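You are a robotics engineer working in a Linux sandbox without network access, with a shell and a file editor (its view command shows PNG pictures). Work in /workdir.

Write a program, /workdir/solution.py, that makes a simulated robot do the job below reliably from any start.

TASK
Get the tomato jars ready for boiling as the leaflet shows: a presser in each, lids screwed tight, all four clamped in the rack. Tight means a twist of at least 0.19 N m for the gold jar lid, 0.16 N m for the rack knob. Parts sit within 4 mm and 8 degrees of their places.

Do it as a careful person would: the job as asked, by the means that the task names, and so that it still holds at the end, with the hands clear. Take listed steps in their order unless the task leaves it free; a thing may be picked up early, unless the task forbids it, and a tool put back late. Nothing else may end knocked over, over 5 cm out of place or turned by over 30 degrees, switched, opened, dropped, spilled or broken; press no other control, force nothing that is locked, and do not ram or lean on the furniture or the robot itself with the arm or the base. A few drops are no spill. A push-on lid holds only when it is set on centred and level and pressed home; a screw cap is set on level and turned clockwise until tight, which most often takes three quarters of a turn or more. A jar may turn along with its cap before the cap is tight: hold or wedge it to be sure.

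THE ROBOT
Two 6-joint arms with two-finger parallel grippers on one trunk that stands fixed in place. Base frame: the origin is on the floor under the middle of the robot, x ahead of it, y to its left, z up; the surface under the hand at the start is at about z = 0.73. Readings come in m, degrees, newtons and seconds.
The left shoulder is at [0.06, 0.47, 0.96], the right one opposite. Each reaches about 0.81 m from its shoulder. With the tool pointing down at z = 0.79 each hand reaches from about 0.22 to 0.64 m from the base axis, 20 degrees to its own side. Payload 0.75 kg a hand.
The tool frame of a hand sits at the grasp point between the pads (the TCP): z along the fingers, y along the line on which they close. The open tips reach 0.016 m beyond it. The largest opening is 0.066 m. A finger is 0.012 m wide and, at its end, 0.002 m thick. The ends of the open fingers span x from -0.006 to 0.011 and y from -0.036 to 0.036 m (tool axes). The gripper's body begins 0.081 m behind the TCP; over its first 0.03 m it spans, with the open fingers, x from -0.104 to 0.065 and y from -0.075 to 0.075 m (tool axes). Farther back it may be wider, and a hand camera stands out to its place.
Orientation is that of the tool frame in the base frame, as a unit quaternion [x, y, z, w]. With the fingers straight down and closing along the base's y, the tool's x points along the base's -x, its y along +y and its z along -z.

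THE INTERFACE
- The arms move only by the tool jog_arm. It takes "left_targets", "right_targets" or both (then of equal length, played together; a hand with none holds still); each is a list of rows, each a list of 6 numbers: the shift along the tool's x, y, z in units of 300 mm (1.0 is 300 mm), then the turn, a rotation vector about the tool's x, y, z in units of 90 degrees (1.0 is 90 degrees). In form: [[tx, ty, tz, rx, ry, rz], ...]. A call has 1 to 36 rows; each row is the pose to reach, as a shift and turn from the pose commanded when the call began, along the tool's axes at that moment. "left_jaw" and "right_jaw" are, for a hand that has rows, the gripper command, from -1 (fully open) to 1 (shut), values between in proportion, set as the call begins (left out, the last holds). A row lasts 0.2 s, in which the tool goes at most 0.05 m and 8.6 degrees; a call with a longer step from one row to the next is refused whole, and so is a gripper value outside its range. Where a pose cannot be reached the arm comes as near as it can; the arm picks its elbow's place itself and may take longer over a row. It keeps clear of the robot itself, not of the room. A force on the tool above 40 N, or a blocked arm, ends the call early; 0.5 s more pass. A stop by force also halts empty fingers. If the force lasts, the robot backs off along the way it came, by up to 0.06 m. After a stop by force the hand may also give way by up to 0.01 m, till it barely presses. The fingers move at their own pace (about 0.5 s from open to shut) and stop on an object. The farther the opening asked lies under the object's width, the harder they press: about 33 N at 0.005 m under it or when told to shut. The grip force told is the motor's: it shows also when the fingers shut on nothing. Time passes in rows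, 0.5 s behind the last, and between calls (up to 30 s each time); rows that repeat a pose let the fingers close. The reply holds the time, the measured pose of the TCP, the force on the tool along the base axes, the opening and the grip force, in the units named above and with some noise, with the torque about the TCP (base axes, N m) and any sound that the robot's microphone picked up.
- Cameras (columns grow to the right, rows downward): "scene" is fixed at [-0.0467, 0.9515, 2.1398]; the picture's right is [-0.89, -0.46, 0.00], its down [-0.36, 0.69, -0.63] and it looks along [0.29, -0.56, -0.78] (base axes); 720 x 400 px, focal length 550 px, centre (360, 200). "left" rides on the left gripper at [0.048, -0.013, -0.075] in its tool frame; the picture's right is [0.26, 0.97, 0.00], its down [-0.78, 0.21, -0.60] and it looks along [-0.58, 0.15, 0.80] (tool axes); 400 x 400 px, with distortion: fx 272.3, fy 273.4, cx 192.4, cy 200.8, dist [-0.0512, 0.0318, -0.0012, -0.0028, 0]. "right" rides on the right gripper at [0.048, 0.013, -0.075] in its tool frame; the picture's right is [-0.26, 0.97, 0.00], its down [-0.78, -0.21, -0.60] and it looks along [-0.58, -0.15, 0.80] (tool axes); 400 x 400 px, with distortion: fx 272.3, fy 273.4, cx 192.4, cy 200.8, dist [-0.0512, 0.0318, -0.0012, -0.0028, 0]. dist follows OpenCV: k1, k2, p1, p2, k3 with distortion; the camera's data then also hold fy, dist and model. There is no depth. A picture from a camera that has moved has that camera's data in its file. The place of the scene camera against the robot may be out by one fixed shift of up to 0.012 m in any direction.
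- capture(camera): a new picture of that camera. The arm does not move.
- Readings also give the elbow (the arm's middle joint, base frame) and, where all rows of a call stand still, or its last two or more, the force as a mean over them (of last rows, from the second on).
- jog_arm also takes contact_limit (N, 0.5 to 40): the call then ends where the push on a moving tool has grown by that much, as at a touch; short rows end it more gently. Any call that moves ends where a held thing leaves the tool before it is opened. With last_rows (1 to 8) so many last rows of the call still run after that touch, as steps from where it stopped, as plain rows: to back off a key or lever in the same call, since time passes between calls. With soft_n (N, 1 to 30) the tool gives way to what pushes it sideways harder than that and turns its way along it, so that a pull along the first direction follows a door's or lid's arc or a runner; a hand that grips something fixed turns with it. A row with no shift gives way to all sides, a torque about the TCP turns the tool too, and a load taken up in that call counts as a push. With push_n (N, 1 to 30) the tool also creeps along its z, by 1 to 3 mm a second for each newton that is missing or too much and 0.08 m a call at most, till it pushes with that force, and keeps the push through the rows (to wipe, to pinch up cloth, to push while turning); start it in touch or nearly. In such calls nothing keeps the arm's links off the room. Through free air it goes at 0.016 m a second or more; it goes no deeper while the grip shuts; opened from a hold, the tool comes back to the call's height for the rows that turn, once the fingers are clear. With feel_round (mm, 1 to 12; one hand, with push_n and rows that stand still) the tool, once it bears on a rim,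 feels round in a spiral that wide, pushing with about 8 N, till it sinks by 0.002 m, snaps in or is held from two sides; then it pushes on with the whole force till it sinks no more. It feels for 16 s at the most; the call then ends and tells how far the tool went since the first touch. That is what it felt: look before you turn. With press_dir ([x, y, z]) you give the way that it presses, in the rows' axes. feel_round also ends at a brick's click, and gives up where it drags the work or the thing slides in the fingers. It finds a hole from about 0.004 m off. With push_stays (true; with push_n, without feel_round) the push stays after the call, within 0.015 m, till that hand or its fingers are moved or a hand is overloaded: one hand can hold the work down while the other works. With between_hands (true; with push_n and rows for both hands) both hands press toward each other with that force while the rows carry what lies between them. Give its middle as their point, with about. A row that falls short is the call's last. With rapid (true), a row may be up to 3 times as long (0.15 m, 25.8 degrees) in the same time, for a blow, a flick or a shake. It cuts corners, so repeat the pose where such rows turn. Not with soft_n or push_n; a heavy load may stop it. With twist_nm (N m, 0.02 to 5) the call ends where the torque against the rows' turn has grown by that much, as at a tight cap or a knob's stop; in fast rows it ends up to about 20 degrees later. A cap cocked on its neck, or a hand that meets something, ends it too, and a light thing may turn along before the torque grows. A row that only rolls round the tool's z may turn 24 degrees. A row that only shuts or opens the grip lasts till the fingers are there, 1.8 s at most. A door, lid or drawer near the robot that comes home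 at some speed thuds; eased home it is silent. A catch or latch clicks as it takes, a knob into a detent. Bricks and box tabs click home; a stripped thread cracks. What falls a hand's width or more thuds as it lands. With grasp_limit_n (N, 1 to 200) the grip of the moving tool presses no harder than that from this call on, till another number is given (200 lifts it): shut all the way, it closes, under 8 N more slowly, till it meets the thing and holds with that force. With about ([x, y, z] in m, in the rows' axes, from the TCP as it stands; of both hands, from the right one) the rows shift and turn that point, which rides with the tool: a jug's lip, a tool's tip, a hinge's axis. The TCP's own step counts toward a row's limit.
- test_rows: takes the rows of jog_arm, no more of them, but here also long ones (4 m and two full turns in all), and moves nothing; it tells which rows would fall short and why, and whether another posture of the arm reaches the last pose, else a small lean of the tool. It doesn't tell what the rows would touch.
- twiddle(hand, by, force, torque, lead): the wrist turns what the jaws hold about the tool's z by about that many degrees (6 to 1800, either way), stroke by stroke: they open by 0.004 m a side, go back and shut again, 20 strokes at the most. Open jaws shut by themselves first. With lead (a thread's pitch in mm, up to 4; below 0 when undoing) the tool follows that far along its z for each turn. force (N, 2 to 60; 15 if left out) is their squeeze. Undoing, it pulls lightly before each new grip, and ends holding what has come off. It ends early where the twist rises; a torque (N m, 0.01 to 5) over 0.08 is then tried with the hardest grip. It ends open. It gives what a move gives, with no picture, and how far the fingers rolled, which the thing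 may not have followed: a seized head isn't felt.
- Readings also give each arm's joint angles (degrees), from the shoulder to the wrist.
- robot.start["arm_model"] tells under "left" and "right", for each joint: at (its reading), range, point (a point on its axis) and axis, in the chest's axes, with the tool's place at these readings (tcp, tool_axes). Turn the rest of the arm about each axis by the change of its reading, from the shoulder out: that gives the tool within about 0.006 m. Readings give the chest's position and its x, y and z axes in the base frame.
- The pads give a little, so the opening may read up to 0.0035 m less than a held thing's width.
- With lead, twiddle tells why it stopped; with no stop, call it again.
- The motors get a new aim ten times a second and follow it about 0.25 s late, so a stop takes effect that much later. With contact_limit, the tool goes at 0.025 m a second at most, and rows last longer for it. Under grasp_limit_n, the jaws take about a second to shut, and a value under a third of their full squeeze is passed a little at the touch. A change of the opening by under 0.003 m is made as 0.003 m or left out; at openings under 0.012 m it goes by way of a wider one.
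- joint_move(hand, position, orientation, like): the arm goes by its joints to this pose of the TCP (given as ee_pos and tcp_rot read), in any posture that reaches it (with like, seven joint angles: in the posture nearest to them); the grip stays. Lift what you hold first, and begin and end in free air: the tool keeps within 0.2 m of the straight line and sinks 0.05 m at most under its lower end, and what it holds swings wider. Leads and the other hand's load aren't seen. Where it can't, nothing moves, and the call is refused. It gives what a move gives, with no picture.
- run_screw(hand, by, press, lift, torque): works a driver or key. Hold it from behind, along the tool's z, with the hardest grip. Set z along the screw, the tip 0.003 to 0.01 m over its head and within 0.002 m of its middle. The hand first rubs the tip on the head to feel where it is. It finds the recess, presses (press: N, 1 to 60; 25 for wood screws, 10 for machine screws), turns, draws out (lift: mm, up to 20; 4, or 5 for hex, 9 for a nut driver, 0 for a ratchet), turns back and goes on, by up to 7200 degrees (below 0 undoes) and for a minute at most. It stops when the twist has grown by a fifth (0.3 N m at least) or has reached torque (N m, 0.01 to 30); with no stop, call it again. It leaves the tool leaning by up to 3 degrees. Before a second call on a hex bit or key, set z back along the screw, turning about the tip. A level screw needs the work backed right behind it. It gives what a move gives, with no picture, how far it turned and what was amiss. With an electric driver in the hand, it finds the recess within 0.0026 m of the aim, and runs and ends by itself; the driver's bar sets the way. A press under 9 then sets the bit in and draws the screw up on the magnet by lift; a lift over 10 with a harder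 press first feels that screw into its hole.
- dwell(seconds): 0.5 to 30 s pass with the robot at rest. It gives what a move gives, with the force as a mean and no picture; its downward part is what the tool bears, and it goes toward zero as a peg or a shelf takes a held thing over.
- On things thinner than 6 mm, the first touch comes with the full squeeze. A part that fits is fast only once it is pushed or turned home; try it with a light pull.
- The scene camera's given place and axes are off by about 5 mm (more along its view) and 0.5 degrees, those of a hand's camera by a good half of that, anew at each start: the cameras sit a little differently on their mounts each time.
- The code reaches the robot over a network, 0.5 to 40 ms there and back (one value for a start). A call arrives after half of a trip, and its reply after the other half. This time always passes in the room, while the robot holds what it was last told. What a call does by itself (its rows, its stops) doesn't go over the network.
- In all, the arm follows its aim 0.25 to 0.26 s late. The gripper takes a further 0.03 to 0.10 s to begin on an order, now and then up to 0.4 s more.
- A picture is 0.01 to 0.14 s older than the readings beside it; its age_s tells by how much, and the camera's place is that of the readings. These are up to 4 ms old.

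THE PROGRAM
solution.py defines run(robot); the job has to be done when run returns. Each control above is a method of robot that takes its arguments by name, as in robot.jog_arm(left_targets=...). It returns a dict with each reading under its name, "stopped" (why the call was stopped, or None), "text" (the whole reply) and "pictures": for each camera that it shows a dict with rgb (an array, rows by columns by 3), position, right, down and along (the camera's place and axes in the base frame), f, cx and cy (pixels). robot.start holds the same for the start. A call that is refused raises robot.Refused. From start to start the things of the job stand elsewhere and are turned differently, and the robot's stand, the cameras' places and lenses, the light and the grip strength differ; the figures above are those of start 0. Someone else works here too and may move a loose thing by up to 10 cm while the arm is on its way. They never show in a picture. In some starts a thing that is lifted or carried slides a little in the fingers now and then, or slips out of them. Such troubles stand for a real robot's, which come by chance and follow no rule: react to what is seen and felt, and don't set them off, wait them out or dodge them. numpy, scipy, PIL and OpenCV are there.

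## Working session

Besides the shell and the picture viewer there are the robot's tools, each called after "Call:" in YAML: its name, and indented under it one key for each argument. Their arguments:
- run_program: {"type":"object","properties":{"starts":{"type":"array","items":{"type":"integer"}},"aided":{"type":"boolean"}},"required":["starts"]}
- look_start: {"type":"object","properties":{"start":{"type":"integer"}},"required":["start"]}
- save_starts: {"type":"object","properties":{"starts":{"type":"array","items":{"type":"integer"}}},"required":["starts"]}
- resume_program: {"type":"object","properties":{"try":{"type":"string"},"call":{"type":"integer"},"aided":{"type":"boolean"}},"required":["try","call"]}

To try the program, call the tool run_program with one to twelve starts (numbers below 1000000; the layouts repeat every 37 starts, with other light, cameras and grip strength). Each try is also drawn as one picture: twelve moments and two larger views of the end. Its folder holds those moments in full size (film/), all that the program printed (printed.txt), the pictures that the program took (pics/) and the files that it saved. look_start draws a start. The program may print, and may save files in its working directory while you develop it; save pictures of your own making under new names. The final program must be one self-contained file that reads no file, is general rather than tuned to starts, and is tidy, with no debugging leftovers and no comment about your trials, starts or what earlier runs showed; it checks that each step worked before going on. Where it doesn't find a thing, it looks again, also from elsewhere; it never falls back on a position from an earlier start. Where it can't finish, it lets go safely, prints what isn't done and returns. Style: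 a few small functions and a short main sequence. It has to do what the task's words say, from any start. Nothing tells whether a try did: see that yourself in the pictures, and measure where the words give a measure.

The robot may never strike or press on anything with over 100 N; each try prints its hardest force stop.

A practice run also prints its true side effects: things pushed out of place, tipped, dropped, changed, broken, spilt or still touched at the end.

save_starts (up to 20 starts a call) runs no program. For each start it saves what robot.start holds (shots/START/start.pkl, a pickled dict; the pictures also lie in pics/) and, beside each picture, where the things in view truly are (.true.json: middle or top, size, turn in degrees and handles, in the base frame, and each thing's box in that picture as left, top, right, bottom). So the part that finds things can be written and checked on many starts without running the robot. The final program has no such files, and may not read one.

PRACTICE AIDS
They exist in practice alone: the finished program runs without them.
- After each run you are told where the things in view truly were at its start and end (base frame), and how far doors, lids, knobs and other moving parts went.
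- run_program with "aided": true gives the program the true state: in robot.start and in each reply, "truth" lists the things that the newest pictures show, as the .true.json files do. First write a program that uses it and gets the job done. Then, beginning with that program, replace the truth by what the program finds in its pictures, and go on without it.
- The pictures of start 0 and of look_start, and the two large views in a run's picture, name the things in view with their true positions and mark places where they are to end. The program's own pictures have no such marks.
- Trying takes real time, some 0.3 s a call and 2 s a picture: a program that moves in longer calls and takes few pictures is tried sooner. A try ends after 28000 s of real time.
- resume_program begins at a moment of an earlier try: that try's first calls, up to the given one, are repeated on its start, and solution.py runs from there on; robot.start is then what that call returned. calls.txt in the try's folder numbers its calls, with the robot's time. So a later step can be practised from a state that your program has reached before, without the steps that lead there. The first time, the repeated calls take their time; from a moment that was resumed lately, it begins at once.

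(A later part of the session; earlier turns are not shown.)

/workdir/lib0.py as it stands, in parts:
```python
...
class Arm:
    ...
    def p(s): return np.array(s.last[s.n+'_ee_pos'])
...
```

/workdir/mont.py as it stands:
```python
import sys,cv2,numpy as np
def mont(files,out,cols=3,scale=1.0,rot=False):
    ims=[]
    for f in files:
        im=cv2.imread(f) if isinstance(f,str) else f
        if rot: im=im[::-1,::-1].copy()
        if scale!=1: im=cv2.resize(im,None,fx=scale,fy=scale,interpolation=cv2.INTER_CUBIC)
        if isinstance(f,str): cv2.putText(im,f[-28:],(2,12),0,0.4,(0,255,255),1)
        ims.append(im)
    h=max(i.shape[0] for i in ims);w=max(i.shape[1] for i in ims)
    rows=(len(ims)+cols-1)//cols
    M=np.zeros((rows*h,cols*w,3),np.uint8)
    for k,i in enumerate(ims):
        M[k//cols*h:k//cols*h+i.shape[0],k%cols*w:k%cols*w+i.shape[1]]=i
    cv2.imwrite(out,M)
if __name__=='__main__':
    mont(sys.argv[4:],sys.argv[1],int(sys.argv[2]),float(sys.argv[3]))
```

Call:
run_program:
  starts: [0,10,3]
  aided: true

```text
start 0: the program ran to its end; ended at 64 s after 70 calls; force stops 0; side effects: none; picture: runs/004_start0/film.png
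truly, at the start (base frame, m): boiling rack middle [0.456, -0.041, 0.794], turned -93.0 degrees; small tomato jar middle [0.481, 0.145, 0.779], turned -45.0 degrees; jar presser middle [0.402, 0.113, 0.746], turned -90.0 degrees; small tomato jar middle [0.591, 0.274, 0.779], turned 78.0 degrees; jar presser middle [0.309, 0.285, 0.738], turned 3.0 degrees; small tomato jar middle [0.634, 0.146, 0.779], turned 171.0 degrees; jar presser middle [0.386, 0.323, 0.746], turned -42.0 degrees; small tomato jar middle [0.488, 0.314, 0.779], turned -77.0 degrees; jar presser middle [0.275, 0.18, 0.738], turned -7.0 degrees; clamp plate middle [0.595, -0.251, 0.748], turned -92.0 degrees; gold jar lid middle [0.403, -0.304, 0.744], turned 41.0 degrees; gold jar lid middle [0.252, -0.263, 0.736], turned 178.0 degrees; gold jar lid middle [0.56, -0.375, 0.744], turned 90.0 degrees; gold jar lid middle [0.489, -0.306, 0.744], turned -92.0 degrees; rack knob middle [0.468, -0.21, 0.748], turned -93.0 degrees; tomato jar board middle [0.515, 0.215, 0.734], turned -90.0 degrees
truly, at the end (base frame, m): boiling rack middle [0.456, -0.041, 0.794], turned -93.0 degrees; small tomato jar middle [0.481, 0.145, 0.779], turned -45.0 degrees; jar presser middle [0.402, 0.113, 0.746], turned -90.0 degrees; small tomato jar middle [0.591, 0.274, 0.779], turned 78.0 degrees; jar presser middle [0.309, 0.285, 0.738], turned 3.0 degrees; small tomato jar middle [0.634, 0.146, 0.779], turned 171.0 degrees; jar presser middle [0.386, 0.323, 0.746], turned -42.0 degrees; small tomato jar middle [0.488, 0.314, 0.779], turned -77.0 degrees; jar presser middle [0.275, 0.18, 0.738], turned -7.0 degrees; clamp plate middle [0.595, -0.251, 0.748], turned -92.0 degrees; gold jar lid middle [0.403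, -0.304, 0.744], turned 41.0 degrees; gold jar lid middle [0.252, -0.263, 0.736], turned 178.0 degrees; gold jar lid middle [0.56, -0.375, 0.744], turned 90.0 degrees; gold jar lid middle [0.489, -0.306, 0.744], turned -92.0 degrees; rack knob middle [0.468, -0.21, 0.748], turned -93.0 degrees; tomato jar board middle [0.515, 0.215, 0.734], turned -90.0 degrees
ight [ 0.456  -0.1112  0.95  ] [-27.2  79.1  -6.1] [ -1.44  -0.18 -89.08] [2.8, 4.6, 0.8] True
right [0.456  0.0292 0.95  ] [-26.5 -62.5  -4.2] [-0.18  1.25 88.05] [-6.1, -6.0, 0.6] True
right [ 0.4295 -0.041   0.95  ] [ 0.9  6.9 -7.6] [ -1.41 -14.08  -1.9 ] [3.7, 4.3, 1.0] True
right [ 0.4692 -0.041   0.95  ] [-38.3   4.7  -7.5] [ -1.66 -28.51  -1.71] [-3.8, -2.8, 0.0] True
right [ 0.3073 -0.041   0.92  ] [ -0.    8.6 -73.9] [ -0.64 -29.05  -1.37] [0.2, 2.5, 3.5] False
right [0.3956 0.019  0.92  ] [-11.    2.7 -38. ] [ -1.74 -28.96  -1.62] [-8.2, -16.3, 0.0] False
right [ 0.3956 -0.101   0.92  ] [-15.7   5.4 -41.7] [ -2.08 -28.6   -1.16] [7.0, 12.1, -2.9] False
right [ 0.3858 -0.041   0.95  ] [-27.9   1.9 -45.3] [ -1.74 -28.74  -1.62] [-5.1, -12.6, 0.2] False
right [ 0.4021 -0.041   0.9   ] [ -7.4   1.  -30.9] [ -1.74 -28.48  -1.97] [-7.4, -11.8, 0.2] False
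left [ 0.3858 -0.041   0.95  ] [-5.  38.7  9.2] [ 0.23  0.23 -0.23] [-0.8, 1.5, 2.4] True
left [ 0.4021 -0.041   0.9   ] [-10.5  35.7   7.2] [ 0.46  0.46 -0.23] [0.1, -1.8, 3.5] False
left [ 0.3608 -0.041   0.95  ] [-6.8 37.1 -8.8] [ 1.83  1.03 -0.34] [13.1, -21.1, 1.6] False
left [ 0.3195 -0.041   1.    ] [ -7.4  37.8 -11.2] [ 2.52  1.37 -0.34] [1.9, -0.4, -5.4] False
left [ 0.3952 -0.0761  0.95  ] [-61.1  62.1  39.5] [  0.66   0.65 -21.05] [-4.5, 8.6, -0.9] True
left [ 0.3952 -0.0059  0.95  ] [-37.   56.1  28.6] [  1.51   1.62 -20.97] [11.3, -16.1, 2.9] False
left [ 0.4209 -0.1018  0.95  ] [-65.5  99.3  37.2] [  0.8    1.01 -58.39] [-5.0, 7.1, -0.4] True
left [0.4209 0.0198 0.95  ] [-26.2   4.3  32.3] [1.34 0.95 9.69] [-5.6, 6.1, -0.7] True
left [ 0.456  -0.1112  0.95  ] [-60.1 134.6  26.5] [  -0.63    2.31 -139.17] [5.7, -7.6, -0.4] True
left [0.456  0.0292 0.95  ] [-61.4  -4.9  33.3] [ 1.57  0.58 39.33] [-5.2, 6.2, -0.5] True
left [ 0.4295 -0.041   0.95  ] [-34.   64.8  36.3] [ -6.14 -13.06 -50.31] [-5.6, 5.6, -1.1] True
left [ 0.4692 -0.041   0.95  ] [-74.3  65.2  34.2] [-12.64 -26.71 -49.48] [-3.2, 4.5, 0.3] True
left [ 0.3073 -0.041   0.92  ] [ 14.8 159.5 -37.5] [-11.8  -24.72 -48.33] [6.7, -6.6, -4.9] True
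left [0.3956 0.019  0.92  ] [-74.2 101.1 -38.5] [-17.73 -38.6  -47.05] [3.4, -0.9, -3.7] True
left [ 0.3956 -0.101   0.92  ] [-165.5  145.5  -33.6] [-17.75 -39.   -47.21] [-1.0, 7.6, 1.2] False
left [ 0.3858 -0.041   0.95  ] [-130.1  139.5  -50.6] [-17.88 -38.78 -47.6 ] [1.4, -8.5, -4.4] False
left [ 0.4021 -0.041   0.9   ] [-119.1  107.9  -24.4] [-17.89 -38.79 -47.86] [-3.7, 6.9, 3.8] False

start 10: the program ran to its end; ended at 61 s after 70 calls; force stops 0; side effects: none; picture: runs/004_start10/film.png
truly, at the start (base frame, m): boiling rack middle [0.475, -0.041, 0.794], turned -89.0 degrees; small tomato jar middle [0.475, 0.13, 0.779], turned -90.0 degrees; jar presser middle [0.402, 0.113, 0.746], turned -90.0 degrees; small tomato jar middle [0.475, 0.257, 0.779], turned 71.0 degrees; jar presser middle [0.295, 0.207, 0.738], turned 2.0 degrees; small tomato jar middle [0.554, 0.115, 0.779], turned 110.0 degrees; jar presser middle [0.41, 0.184, 0.746], turned -164.0 degrees; small tomato jar middle [0.562, 0.274, 0.779], turned 24.0 degrees; jar presser middle [0.281, 0.271, 0.738], turned -168.0 degrees; clamp plate middle [0.594, -0.25, 0.748], turned -90.0 degrees; gold jar lid middle [0.405, -0.22, 0.744], turned -90.0 degrees; gold jar lid middle [0.31, -0.32, 0.736], turned -44.0 degrees; gold jar lid middle [0.487, -0.22, 0.744], turned -90.0 degrees; gold jar lid middle [0.557, -0.374, 0.744], turned -34.0 degrees; rack knob middle [0.465, -0.39, 0.748], turned -90.0 degrees; tomato jar board middle [0.515, 0.215, 0.734], turned -90.0 degrees
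truly, at the end (base frame, m): boiling rack middle [0.475, -0.041, 0.794], turned -89.0 degrees; small tomato jar middle [0.475, 0.13, 0.779], turned -90.0 degrees; jar presser middle [0.402, 0.113, 0.746], turned -90.0 degrees; small tomato jar middle [0.475, 0.257, 0.779], turned 71.0 degrees; jar presser middle [0.295, 0.207, 0.738], turned 2.0 degrees; small tomato jar middle [0.554, 0.115, 0.779], turned 110.0 degrees; jar presser middle [0.41, 0.184, 0.746], turned -164.0 degrees; small tomato jar middle [0.562, 0.274, 0.779], turned 24.0 degrees; jar presser middle [0.281, 0.271, 0.738], turned -168.0 degrees; clamp plate middle [0.594, -0.25, 0.748], turned -90.0 degrees; gold jar lid middle [0.405, -0.22, 0.744], turned -90.0 degrees; gold jar lid middle [0.31, -0.32, 0.736], turned -44.0 degrees; gold jar lid middle [0.487, -0.22, 0.744], turned -90.0 degrees; gold jar lid middle [0.557, -0.374, 0.744], turned -34.0 degrees; rack knob middle [0.465, -0.39, 0.748], turned -90.0 degrees; tomato jar board middle [0.515, 0.215, 0.734], turned -90.0 degrees
 [ 0.475  -0.1112  0.95  ] [-32.5  66.9  -4.5] [ -1.24   0.   -83.34] [-5.2, -5.9, 0.1] True
right [0.475  0.0292 0.95  ] [-32.3 -73.3  -4.4] [-0.    1.27 93.9 ] [-4.1, -4.2, 1.4] True
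right [ 0.4485 -0.041   0.95  ] [-5.7 -4.  -5.3] [ -0.4  -14.07   4.92] [-4.7, -3.9, 1.8] True
right [ 0.4882 -0.041   0.95  ] [-45.3  -4.   -5.2] [  0.25 -29.06   4.97] [-4.0, -2.5, 1.3] True
right [ 0.3263 -0.041   0.92  ] [ -4.2 -13.9 -75.1] [  0.87 -29.44   4.91] [0.9, 0.8, 3.7] False
right [0.4146 0.019  0.92  ] [-22.3  -8.3 -38.4] [  0.12 -29.44   5.1 ] [-7.3, -13.6, 1.0] False
right [ 0.4146 -0.101   0.92  ] [-13.2  -9.8 -42.3] [ -0.12 -28.86   5.1 ] [6.8, 10.7, -3.1] False
right [ 0.4048 -0.041   0.95  ] [-30.  -14.2 -43.4] [  0.   -29.44   5.33] [-3.5, -10.5, 0.3] False
right [ 0.4211 -0.041   0.9   ] [-10.1 -10.1 -30.2] [  0.23 -29.2    4.75] [-7.0, -9.8, 0.8] False
left [ 0.4048 -0.041   0.95  ] [-9.1 52.2  2.7] [ 1.38  0.92 -0.23] [-2.7, 5.8, 1.0] True
left [ 0.4211 -0.041   0.9   ] [-14.5  49.9  -9.3] [ 2.06  1.37 -0.11] [13.6, -19.4, 0.4] False
left [ 0.3798 -0.041   0.95  ] [-12.3  47.8  -9.6] [ 2.06  1.26 -0.46] [11.5, -18.6, 1.4] False
left [ 0.3385 -0.041   1.    ] [-10.7  46.4 -11.8] [ 2.63  1.49 -0.46] [1.6, -2.0, -4.3] False
left [ 0.4142 -0.0761  0.95  ] [-66.   71.1  39.8] [  0.93   0.97 -21.97] [-3.4, 8.5, -0.6] True
left [ 0.4142 -0.0059  0.95  ] [-38.5  63.3  29.5] [  1.59   1.48 -21.59] [12.9, -17.5, 3.8] False
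left [ 0.4399 -0.1018  0.95  ] [-68.  111.3  38.6] [  0.37   1.05 -62.86] [-6.9, 11.8, -2.4] True
left [0.4399 0.0198 0.95  ] [-51.3   0.1  37.7] [ 1.01  0.36 33.07] [-3.9, 4.2, 0.0] True
left [ 0.475  -0.1112  0.95  ] [-86.7 130.9  36.8] [  -0.19    1.55 -115.9 ] [-1.7, 3.1, 2.6] True
left [0.475  0.0292 0.95  ] [-85.2 -10.2  33.4] [ 1.28  0.09 62.81] [1.1, -2.5, 1.2] True
left [ 0.4485 -0.041   0.95  ] [-58.9  59.8  33.4] [ -2.81 -13.69 -26.64] [0.3, -1.1, 0.8] True
left [ 0.4882 -0.041   0.95  ] [-98.8  60.   33.4] [ -6.31 -28.41 -26.25] [-1.1, 0.6, 0.5] True
left [ 0.3263 -0.041   0.92  ] [-49.6 117.9 -39.2] [ -5.93 -28.62 -25.64] [2.5, -6.8, -1.0] False
left [0.4146 0.019  0.92  ] [-49.4  78.3   4.3] [ -6.43 -28.51 -25.47] [-5.7, 7.5, -0.8] False
left [ 0.4146 -0.101   0.92  ] [-99.5  90.4   4.3] [ -6.07 -28.5  -25.81] [-4.2, 11.6, -0.7] False
left [ 0.4048 -0.041   0.95  ] [-83.3  93.7 -10.8] [ -5.84 -28.26 -25.57] [4.3, -11.1, -1.4] False
left [ 0.4211 -0.041   0.9   ] [-67.7  79.6   9.4] [ -6.19 -28.48 -25.45] [-5.5, 9.5, 0.1] False

start 3: the program ran to its end; ended at 60 s after 70 calls; force stops 0; side effects: none; picture: runs/004_start3/film.png
truly, at the start (base frame, m): boiling rack middle [0.462, 0.016, 0.794], turned -1.0 degrees; small tomato jar middle [0.475, 0.18, 0.779], turned -90.0 degrees; jar presser middle [0.652, 0.282, 0.746], turned -6.0 degrees; small tomato jar middle [0.558, 0.244, 0.779], turned -118.0 degrees; jar presser middle [0.402, 0.231, 0.746], turned -90.0 degrees; small tomato jar middle [0.6, 0.351, 0.779], turned 93.0 degrees; jar presser middle [0.367, 0.325, 0.744], turned -138.0 degrees; small tomato jar middle [0.51, 0.365, 0.779], turned 144.0 degrees; jar presser middle [0.32, 0.233, 0.738], turned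 6.0 degrees; clamp plate middle [0.594, -0.2, 0.748], turned -90.0 degrees; gold jar lid middle [0.405, -0.17, 0.744], turned -90.0 degrees; gold jar lid middle [0.386, -0.332, 0.744], turned 69.0 degrees; gold jar lid middle [0.487, -0.17, 0.744], turned -90.0 degrees; gold jar lid middle [0.595, -0.328, 0.744], turned 126.0 degrees; rack knob middle [0.465, -0.34, 0.748], turned -90.0 degrees; tomato jar board middle [0.515, 0.265, 0.734], turned -90.0 degrees
truly, at the end (base frame, m): boiling rack middle [0.462, 0.016, 0.794], turned -1.0 degrees; small tomato jar middle [0.475, 0.18, 0.779], turned -90.0 degrees; jar presser middle [0.652, 0.282, 0.746], turned -6.0 degrees; small tomato jar middle [0.558, 0.244, 0.779], turned -118.0 degrees; jar presser middle [0.402, 0.231, 0.746], turned -90.0 degrees; small tomato jar middle [0.6, 0.351, 0.779], turned 93.0 degrees; jar presser middle [0.367, 0.325, 0.744], turned -138.0 degrees; small tomato jar middle [0.51, 0.365, 0.779], turned 144.0 degrees; jar presser middle [0.32, 0.233, 0.738], turned 6.0 degrees; clamp plate middle [0.594, -0.2, 0.748], turned -90.0 degrees; gold jar lid middle [0.405, -0.17, 0.744], turned -90.0 degrees; gold jar lid middle [0.386, -0.332, 0.744], turned 69.0 degrees; gold jar lid middle [0.487, -0.17, 0.744], turned -90.0 degrees; gold jar lid middle [0.595, -0.328, 0.744], turned 126.0 degrees; rack knob middle [0.465, -0.34, 0.748], turned -90.0 degrees; jar lid board middle [0.515, -0.255, 0.734], turned -90.0 degrees
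 138.3 ] [-2.9, -4.1, 0.8] True
right [ 0.462  -0.0542  0.95  ] [-5.4 -9.   9. ] [ -0.89   0.73 -11.12] [-1.0, -0.8, 2.1] True
right [0.462  0.0862 0.95  ] [  -5.3 -149.5    3.2] [  1.3    2.01 165.6 ] [-3.1, -3.6, 0.1] True
right [0.4355 0.016  0.95  ] [ 21.7 -78.8  -6. ] [  9.54 -10.52  75.29] [11.0, 12.3, -0.7] True
right [0.4752 0.016  0.95  ] [-18.  -78.8  -6. ] [ 19.41 -23.25  73.89] [12.3, 11.9, 0.2] True
right [0.3133 0.016  0.92  ] [ 109.7 -197.1  -68.7] [ 20.11 -24.14  74.76] [5.9, 3.7, -1.3] False
right [0.4016 0.076  0.92  ] [ -21.6 -173.3  -31.7] [ 19.69 -23.56  74.91] [-3.6, -3.3, -3.8] False
right [ 0.4016 -0.044   0.92  ] [ 94.3 -78.8 -25.6] [ 20.07 -24.05  74.41] [-12.6, -7.7, -0.1] False
right [0.3918 0.016  0.95  ] [  43.5 -147.7  -40.3] [ 19.84 -23.46  74.98] [11.5, 7.1, -2.7] False
right [0.4081 0.016  0.9   ] [  34.3 -112.8  -19.6] [ 19.83 -23.82  74.7 ] [-9.4, -9.0, 0.4] False
left [0.3918 0.016  0.95  ] [ 0.4  2.1 -0.7] [ 1.03  0.69 -0.34] [-13.0, 18.3, -4.8] False
left [0.4081 0.016  0.9   ] [-1.9 -0.8  1.9] [ 0.46  0.46 -0.11] [2.5, -3.1, 4.1] False
left [0.3668 0.016  0.95  ] [  0.1   0.3 -12.8] [ 1.72  1.15 -0.57] [12.9, -18.1, 1.6] False
left [0.3255 0.016  1.    ] [  1.4  -0.5 -11.9] [ 1.72  1.03 -0.46] [10.7, -16.5, 3.3] False
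left [ 0.4012 -0.0191  0.95  ] [-34.9  17.   19.9] [  0.99   0.74 -13.56] [-7.6, 10.3, -2.3] True
left [0.4012 0.0511 0.95  ] [-20.2  13.   10.3] [  1.47   1.51 -13.43] [11.7, -15.9, 2.2] False
left [ 0.4269 -0.0448  0.95  ] [-40.4  55.1  20.2] [  0.57   1.15 -50.13] [-5.7, 6.9, 0.9] True
left [0.4269 0.0768 0.95  ] [41.6  4.  19.3] [  0.44   1.23 -42.34] [-2.7, 3.2, 1.4] True
left [ 0.462  -0.0542  0.95  ] [  5.3 132.9  18.8] [  1.37  -1.12 175.53] [-1.2, 2.7, 2.1] True
left [0.462  0.0862 0.95  ] [ 4.1 -9.4 18.1] [ 0.73  0.73 -7.79] [-2.2, 1.9, 1.7] True
left [0.4355 0.016  0.95  ] [30.2 61.3 17.7] [-12.72  -9.78 -96.62] [-2.3, 2.8, 1.0] True
left [0.4752 0.016  0.95  ] [-9.5 61.3 17.7] [-25.38 -20.95 -94.71] [-1.8, 3.1, 1.3] True
left [0.3133 0.016  0.92  ] [166.2 182.  -54.7] [-25.52 -21.99 -94.8 ] [0.6, -0.7, 2.6] False
left [0.4016 0.076  0.92  ] [124.7  40.9 -15.5] [-26.03 -21.32 -95.11] [-15.5, 9.5, -1.6] False
left [ 0.4016 -0.044   0.92  ] [  8.8 177.3 -21.2] [-25.84 -20.36 -94.63] [9.8, -6.4, -2.4] False
left [0.3918 0.016  0.95  ] [ 77.5 132.  -24. ] [-25.89 -21.18 -94.81] [-12.0, 5.8, -0.3] False
left [0.4081 0.016  0.9   ] [ 56.9  94.7 -10.1] [-25.64 -20.93 -95.1 ] [-10.4, 7.2, 1.5] False
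```

```bash
cd /workdir; python3 -c "
from mont import mont
import glob
f=sorted(glob.glob('runs/004_start0/pics/0*.png'))[3:]
mont(f[:20],'v/a.png',5,0.9,rot=True)
mont([f[1],f[3]],'v/b.png',2,2.4,rot=True)
"
```

```text
(no output)
```

View /workdir/v/a.png

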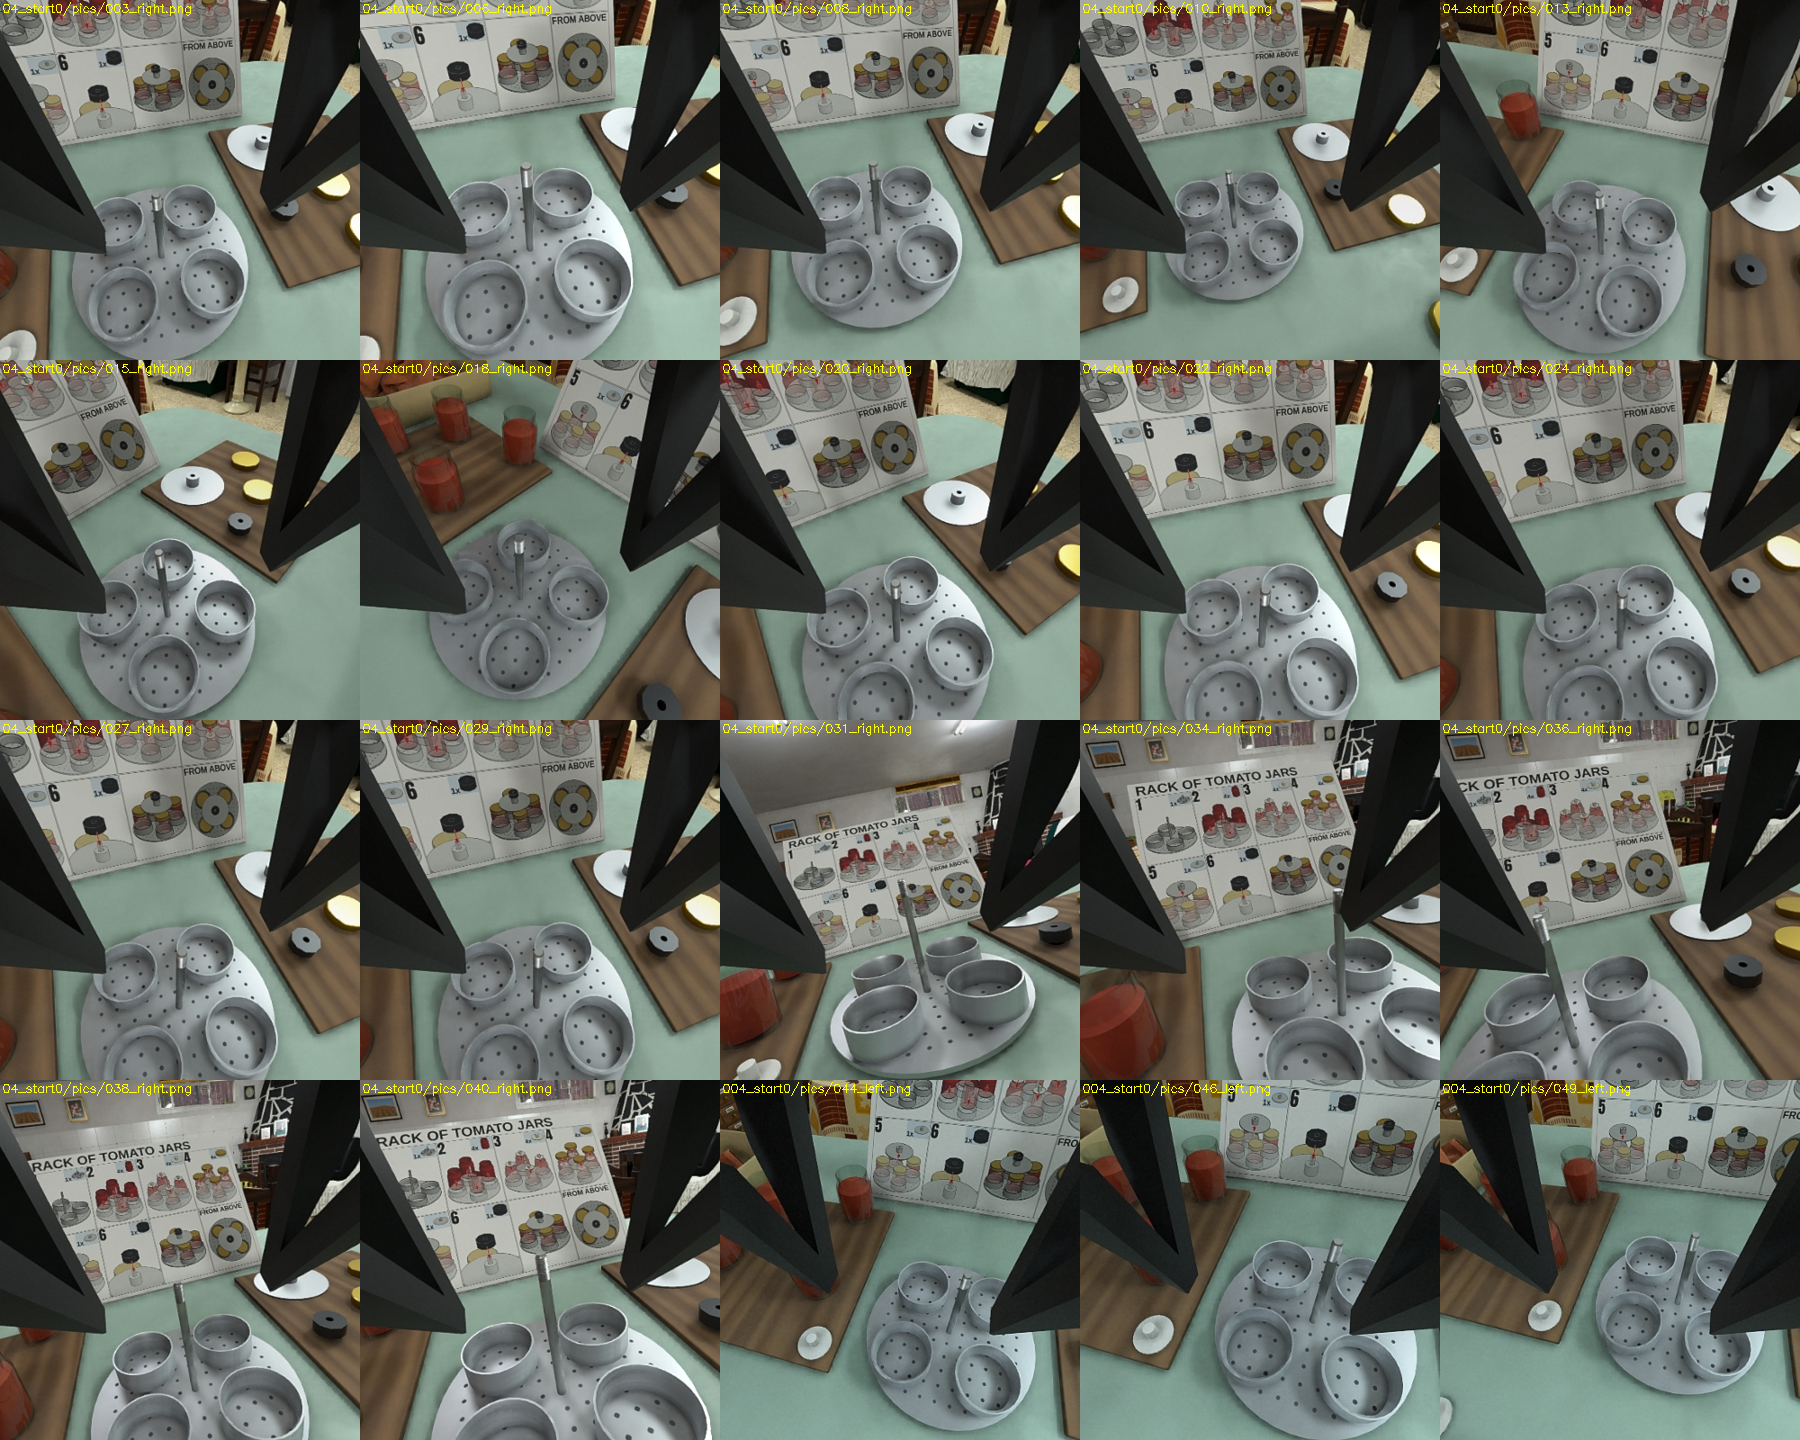

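View /workdir/v/b.png

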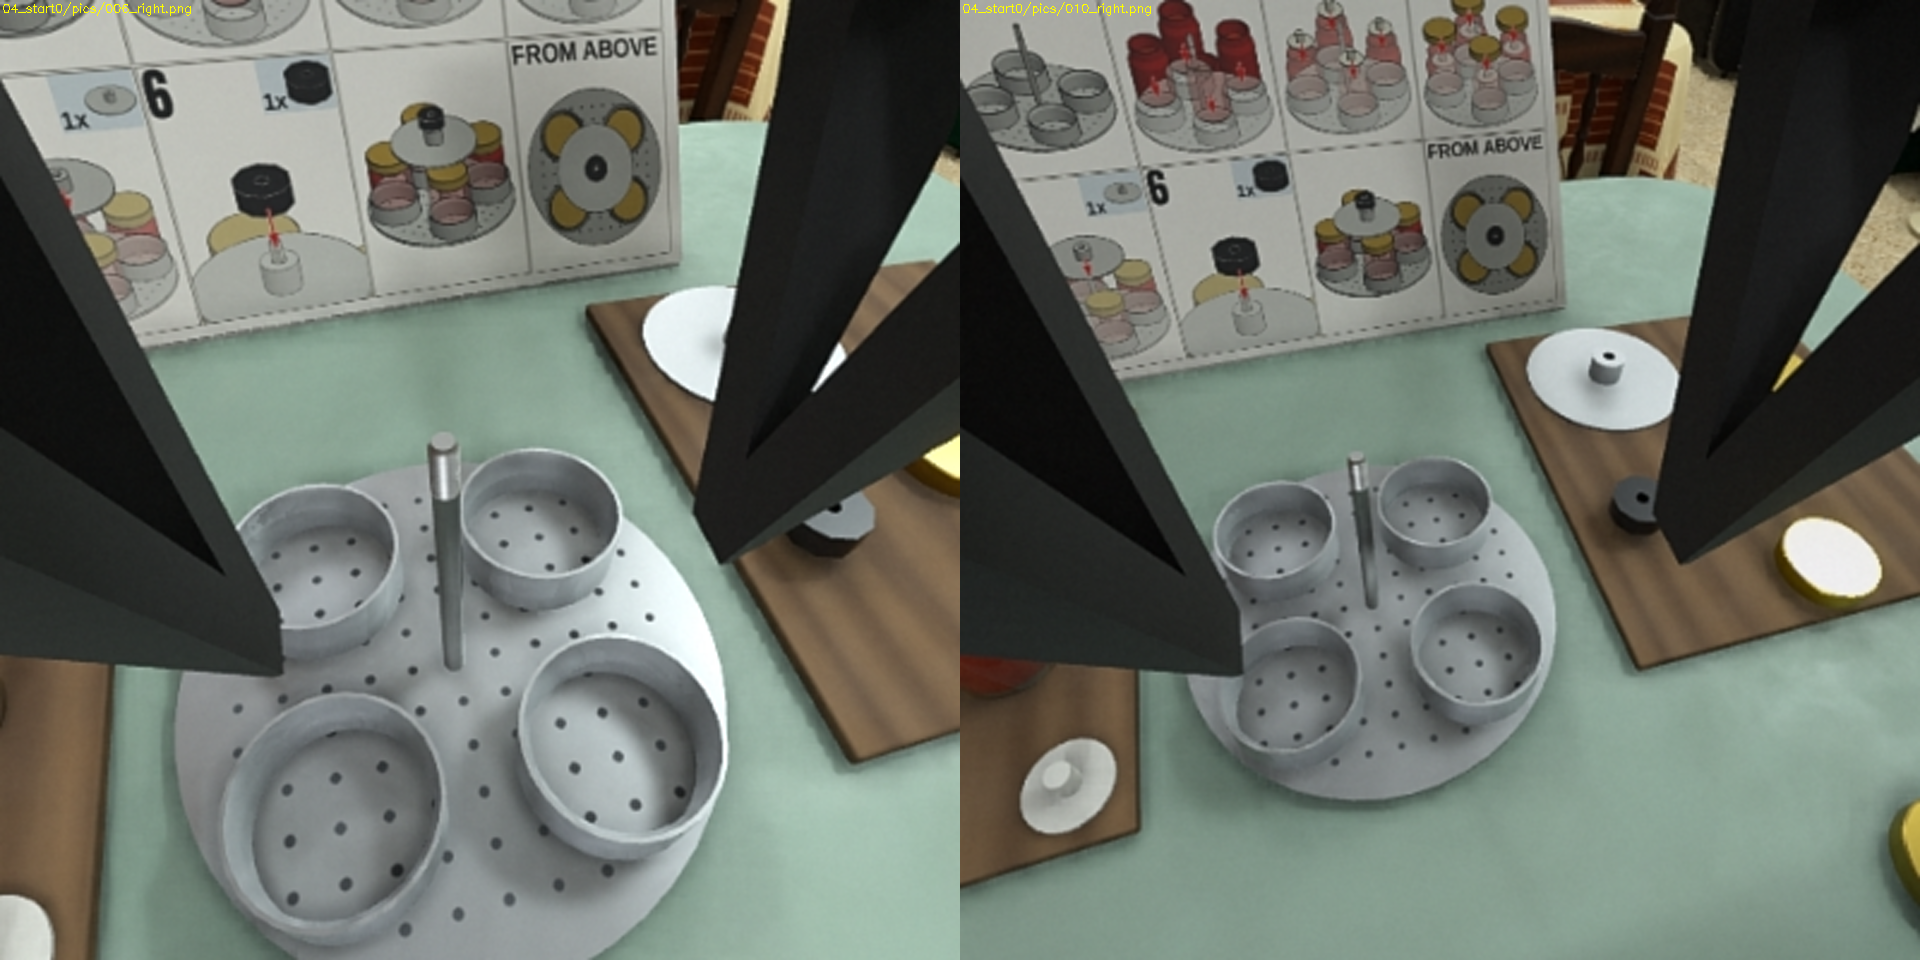

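```bash
cd /workdir; cat > geo.py <<'E'
import numpy as np, cv2, pickle, json
from scipy.spatial.transform import Rotation as Rot
class Cam:
    def __init__(s,pic):
        s.rgb=pic['rgb']; s.p=np.array(pic['position'],float)
        R=np.array([pic['right'],pic['down'],pic['along']],float).T
        u,_,vt=np.linalg.svd(R); s.R=u@vt
        s.K=np.array([[pic['f'],0,pic['cx']],[0,pic.get('fy',pic['f']),pic['cy']],[0,0,1.]])
        s.dist=np.array(pic.get('dist',np.zeros(5)),float)
    def copy(s):
        import copy; return copy.copy(s)
    def proj(s,P):
        q=(np.asarray(P,float)-s.p)@s.R
        x=q[...,0]/q[...,2];y=q[...,1]/q[...,2];r2=x*x+y*y
        k1,k2,p1,p2,k3=s.dist
        d=1+r2*(k1+r2*(k2+r2*k3))
        xd=x*d+2*p1*x*y+p2*(r2+2*x*x); yd=y*d+p1*(r2+2*y*y)+2*p2*x*y
        return np.stack([s.K[0,0]*xd+s.K[0,2],s.K[1,1]*yd+s.K[1,2]],-1)
    def rays(s,uv):
        n=cv2.undistortPoints(np.asarray(uv,float).reshape(-1,1,2),s.K,s.dist).reshape(-1,2)
        return np.c_[n,np.ones(len(n))]@s.R.T
    def onz(s,uv,z):
        d=s.rays(uv); return s.p+d*((z-s.p[2])/d[:,2])[:,None]
    def rect(s,c,z,half,res):
        g=np.arange(-half,half,res)
        X,Y=np.meshgrid(c[0]-g,c[1]-g,indexing='ij')
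        uv=s.proj(np.stack([X,Y,np.full_like(X,z)],-1)).astype(np.float32)
        return cv2.remap(s.rgb,uv[...,0],uv[...,1],cv2.INTER_CUBIC)
def load(run):
    LOG=pickle.load(open(f'runs/{run}/log.pkl','rb'))
    return LOG
def show(ims,out='v/a.png',cols=3,scale=1):
    from mont import mont
    mont([np.ascontiguousarray(i[...,::-1]) if i.ndim==3 else np.dstack([i]*3) for i in ims],out,cols,scale)
E
python3 - <<'E'
from geo import *
LOG=load('004_start0')
caps=[r for r in LOG if r['pictures']]
print(caps[0].keys()); print(caps[0]['truth'][:2])
ims=[]
for i in [0,1,2,3,4,5,17,18,19]:
    c=Cam(list(caps[i]['pictures'].values())[0])
    im=c.rect([0.456,-0.041],0.734,0.14,0.0005)
    cv2.circle(im,(280,280),204,(255,0,0),1);cv2.circle(im,(280,280),2,(255,0,0),1)
    ims.append(im)
show(ims)
E
```

```text
dict_keys(['stopped', 'text', 'taken', 'truth', 'pictures'])
[{'name': 'boiling rack', 'centre': [0.456, -0.041, 0.794], 'size': [0.204, 0.204, 0.127], 'yaw': -93.0, 'tilt': 0, 'foot_top_z': [0.73, 0.857]}, {'name': 'small tomato jar', 'centre': [0.481, 0.145, 0.779], 'size': [0.057, 0.057, 0.082], 'yaw': -45.0, 'tilt': 0, 'foot_top_z': [0.738, 0.82]}]
```

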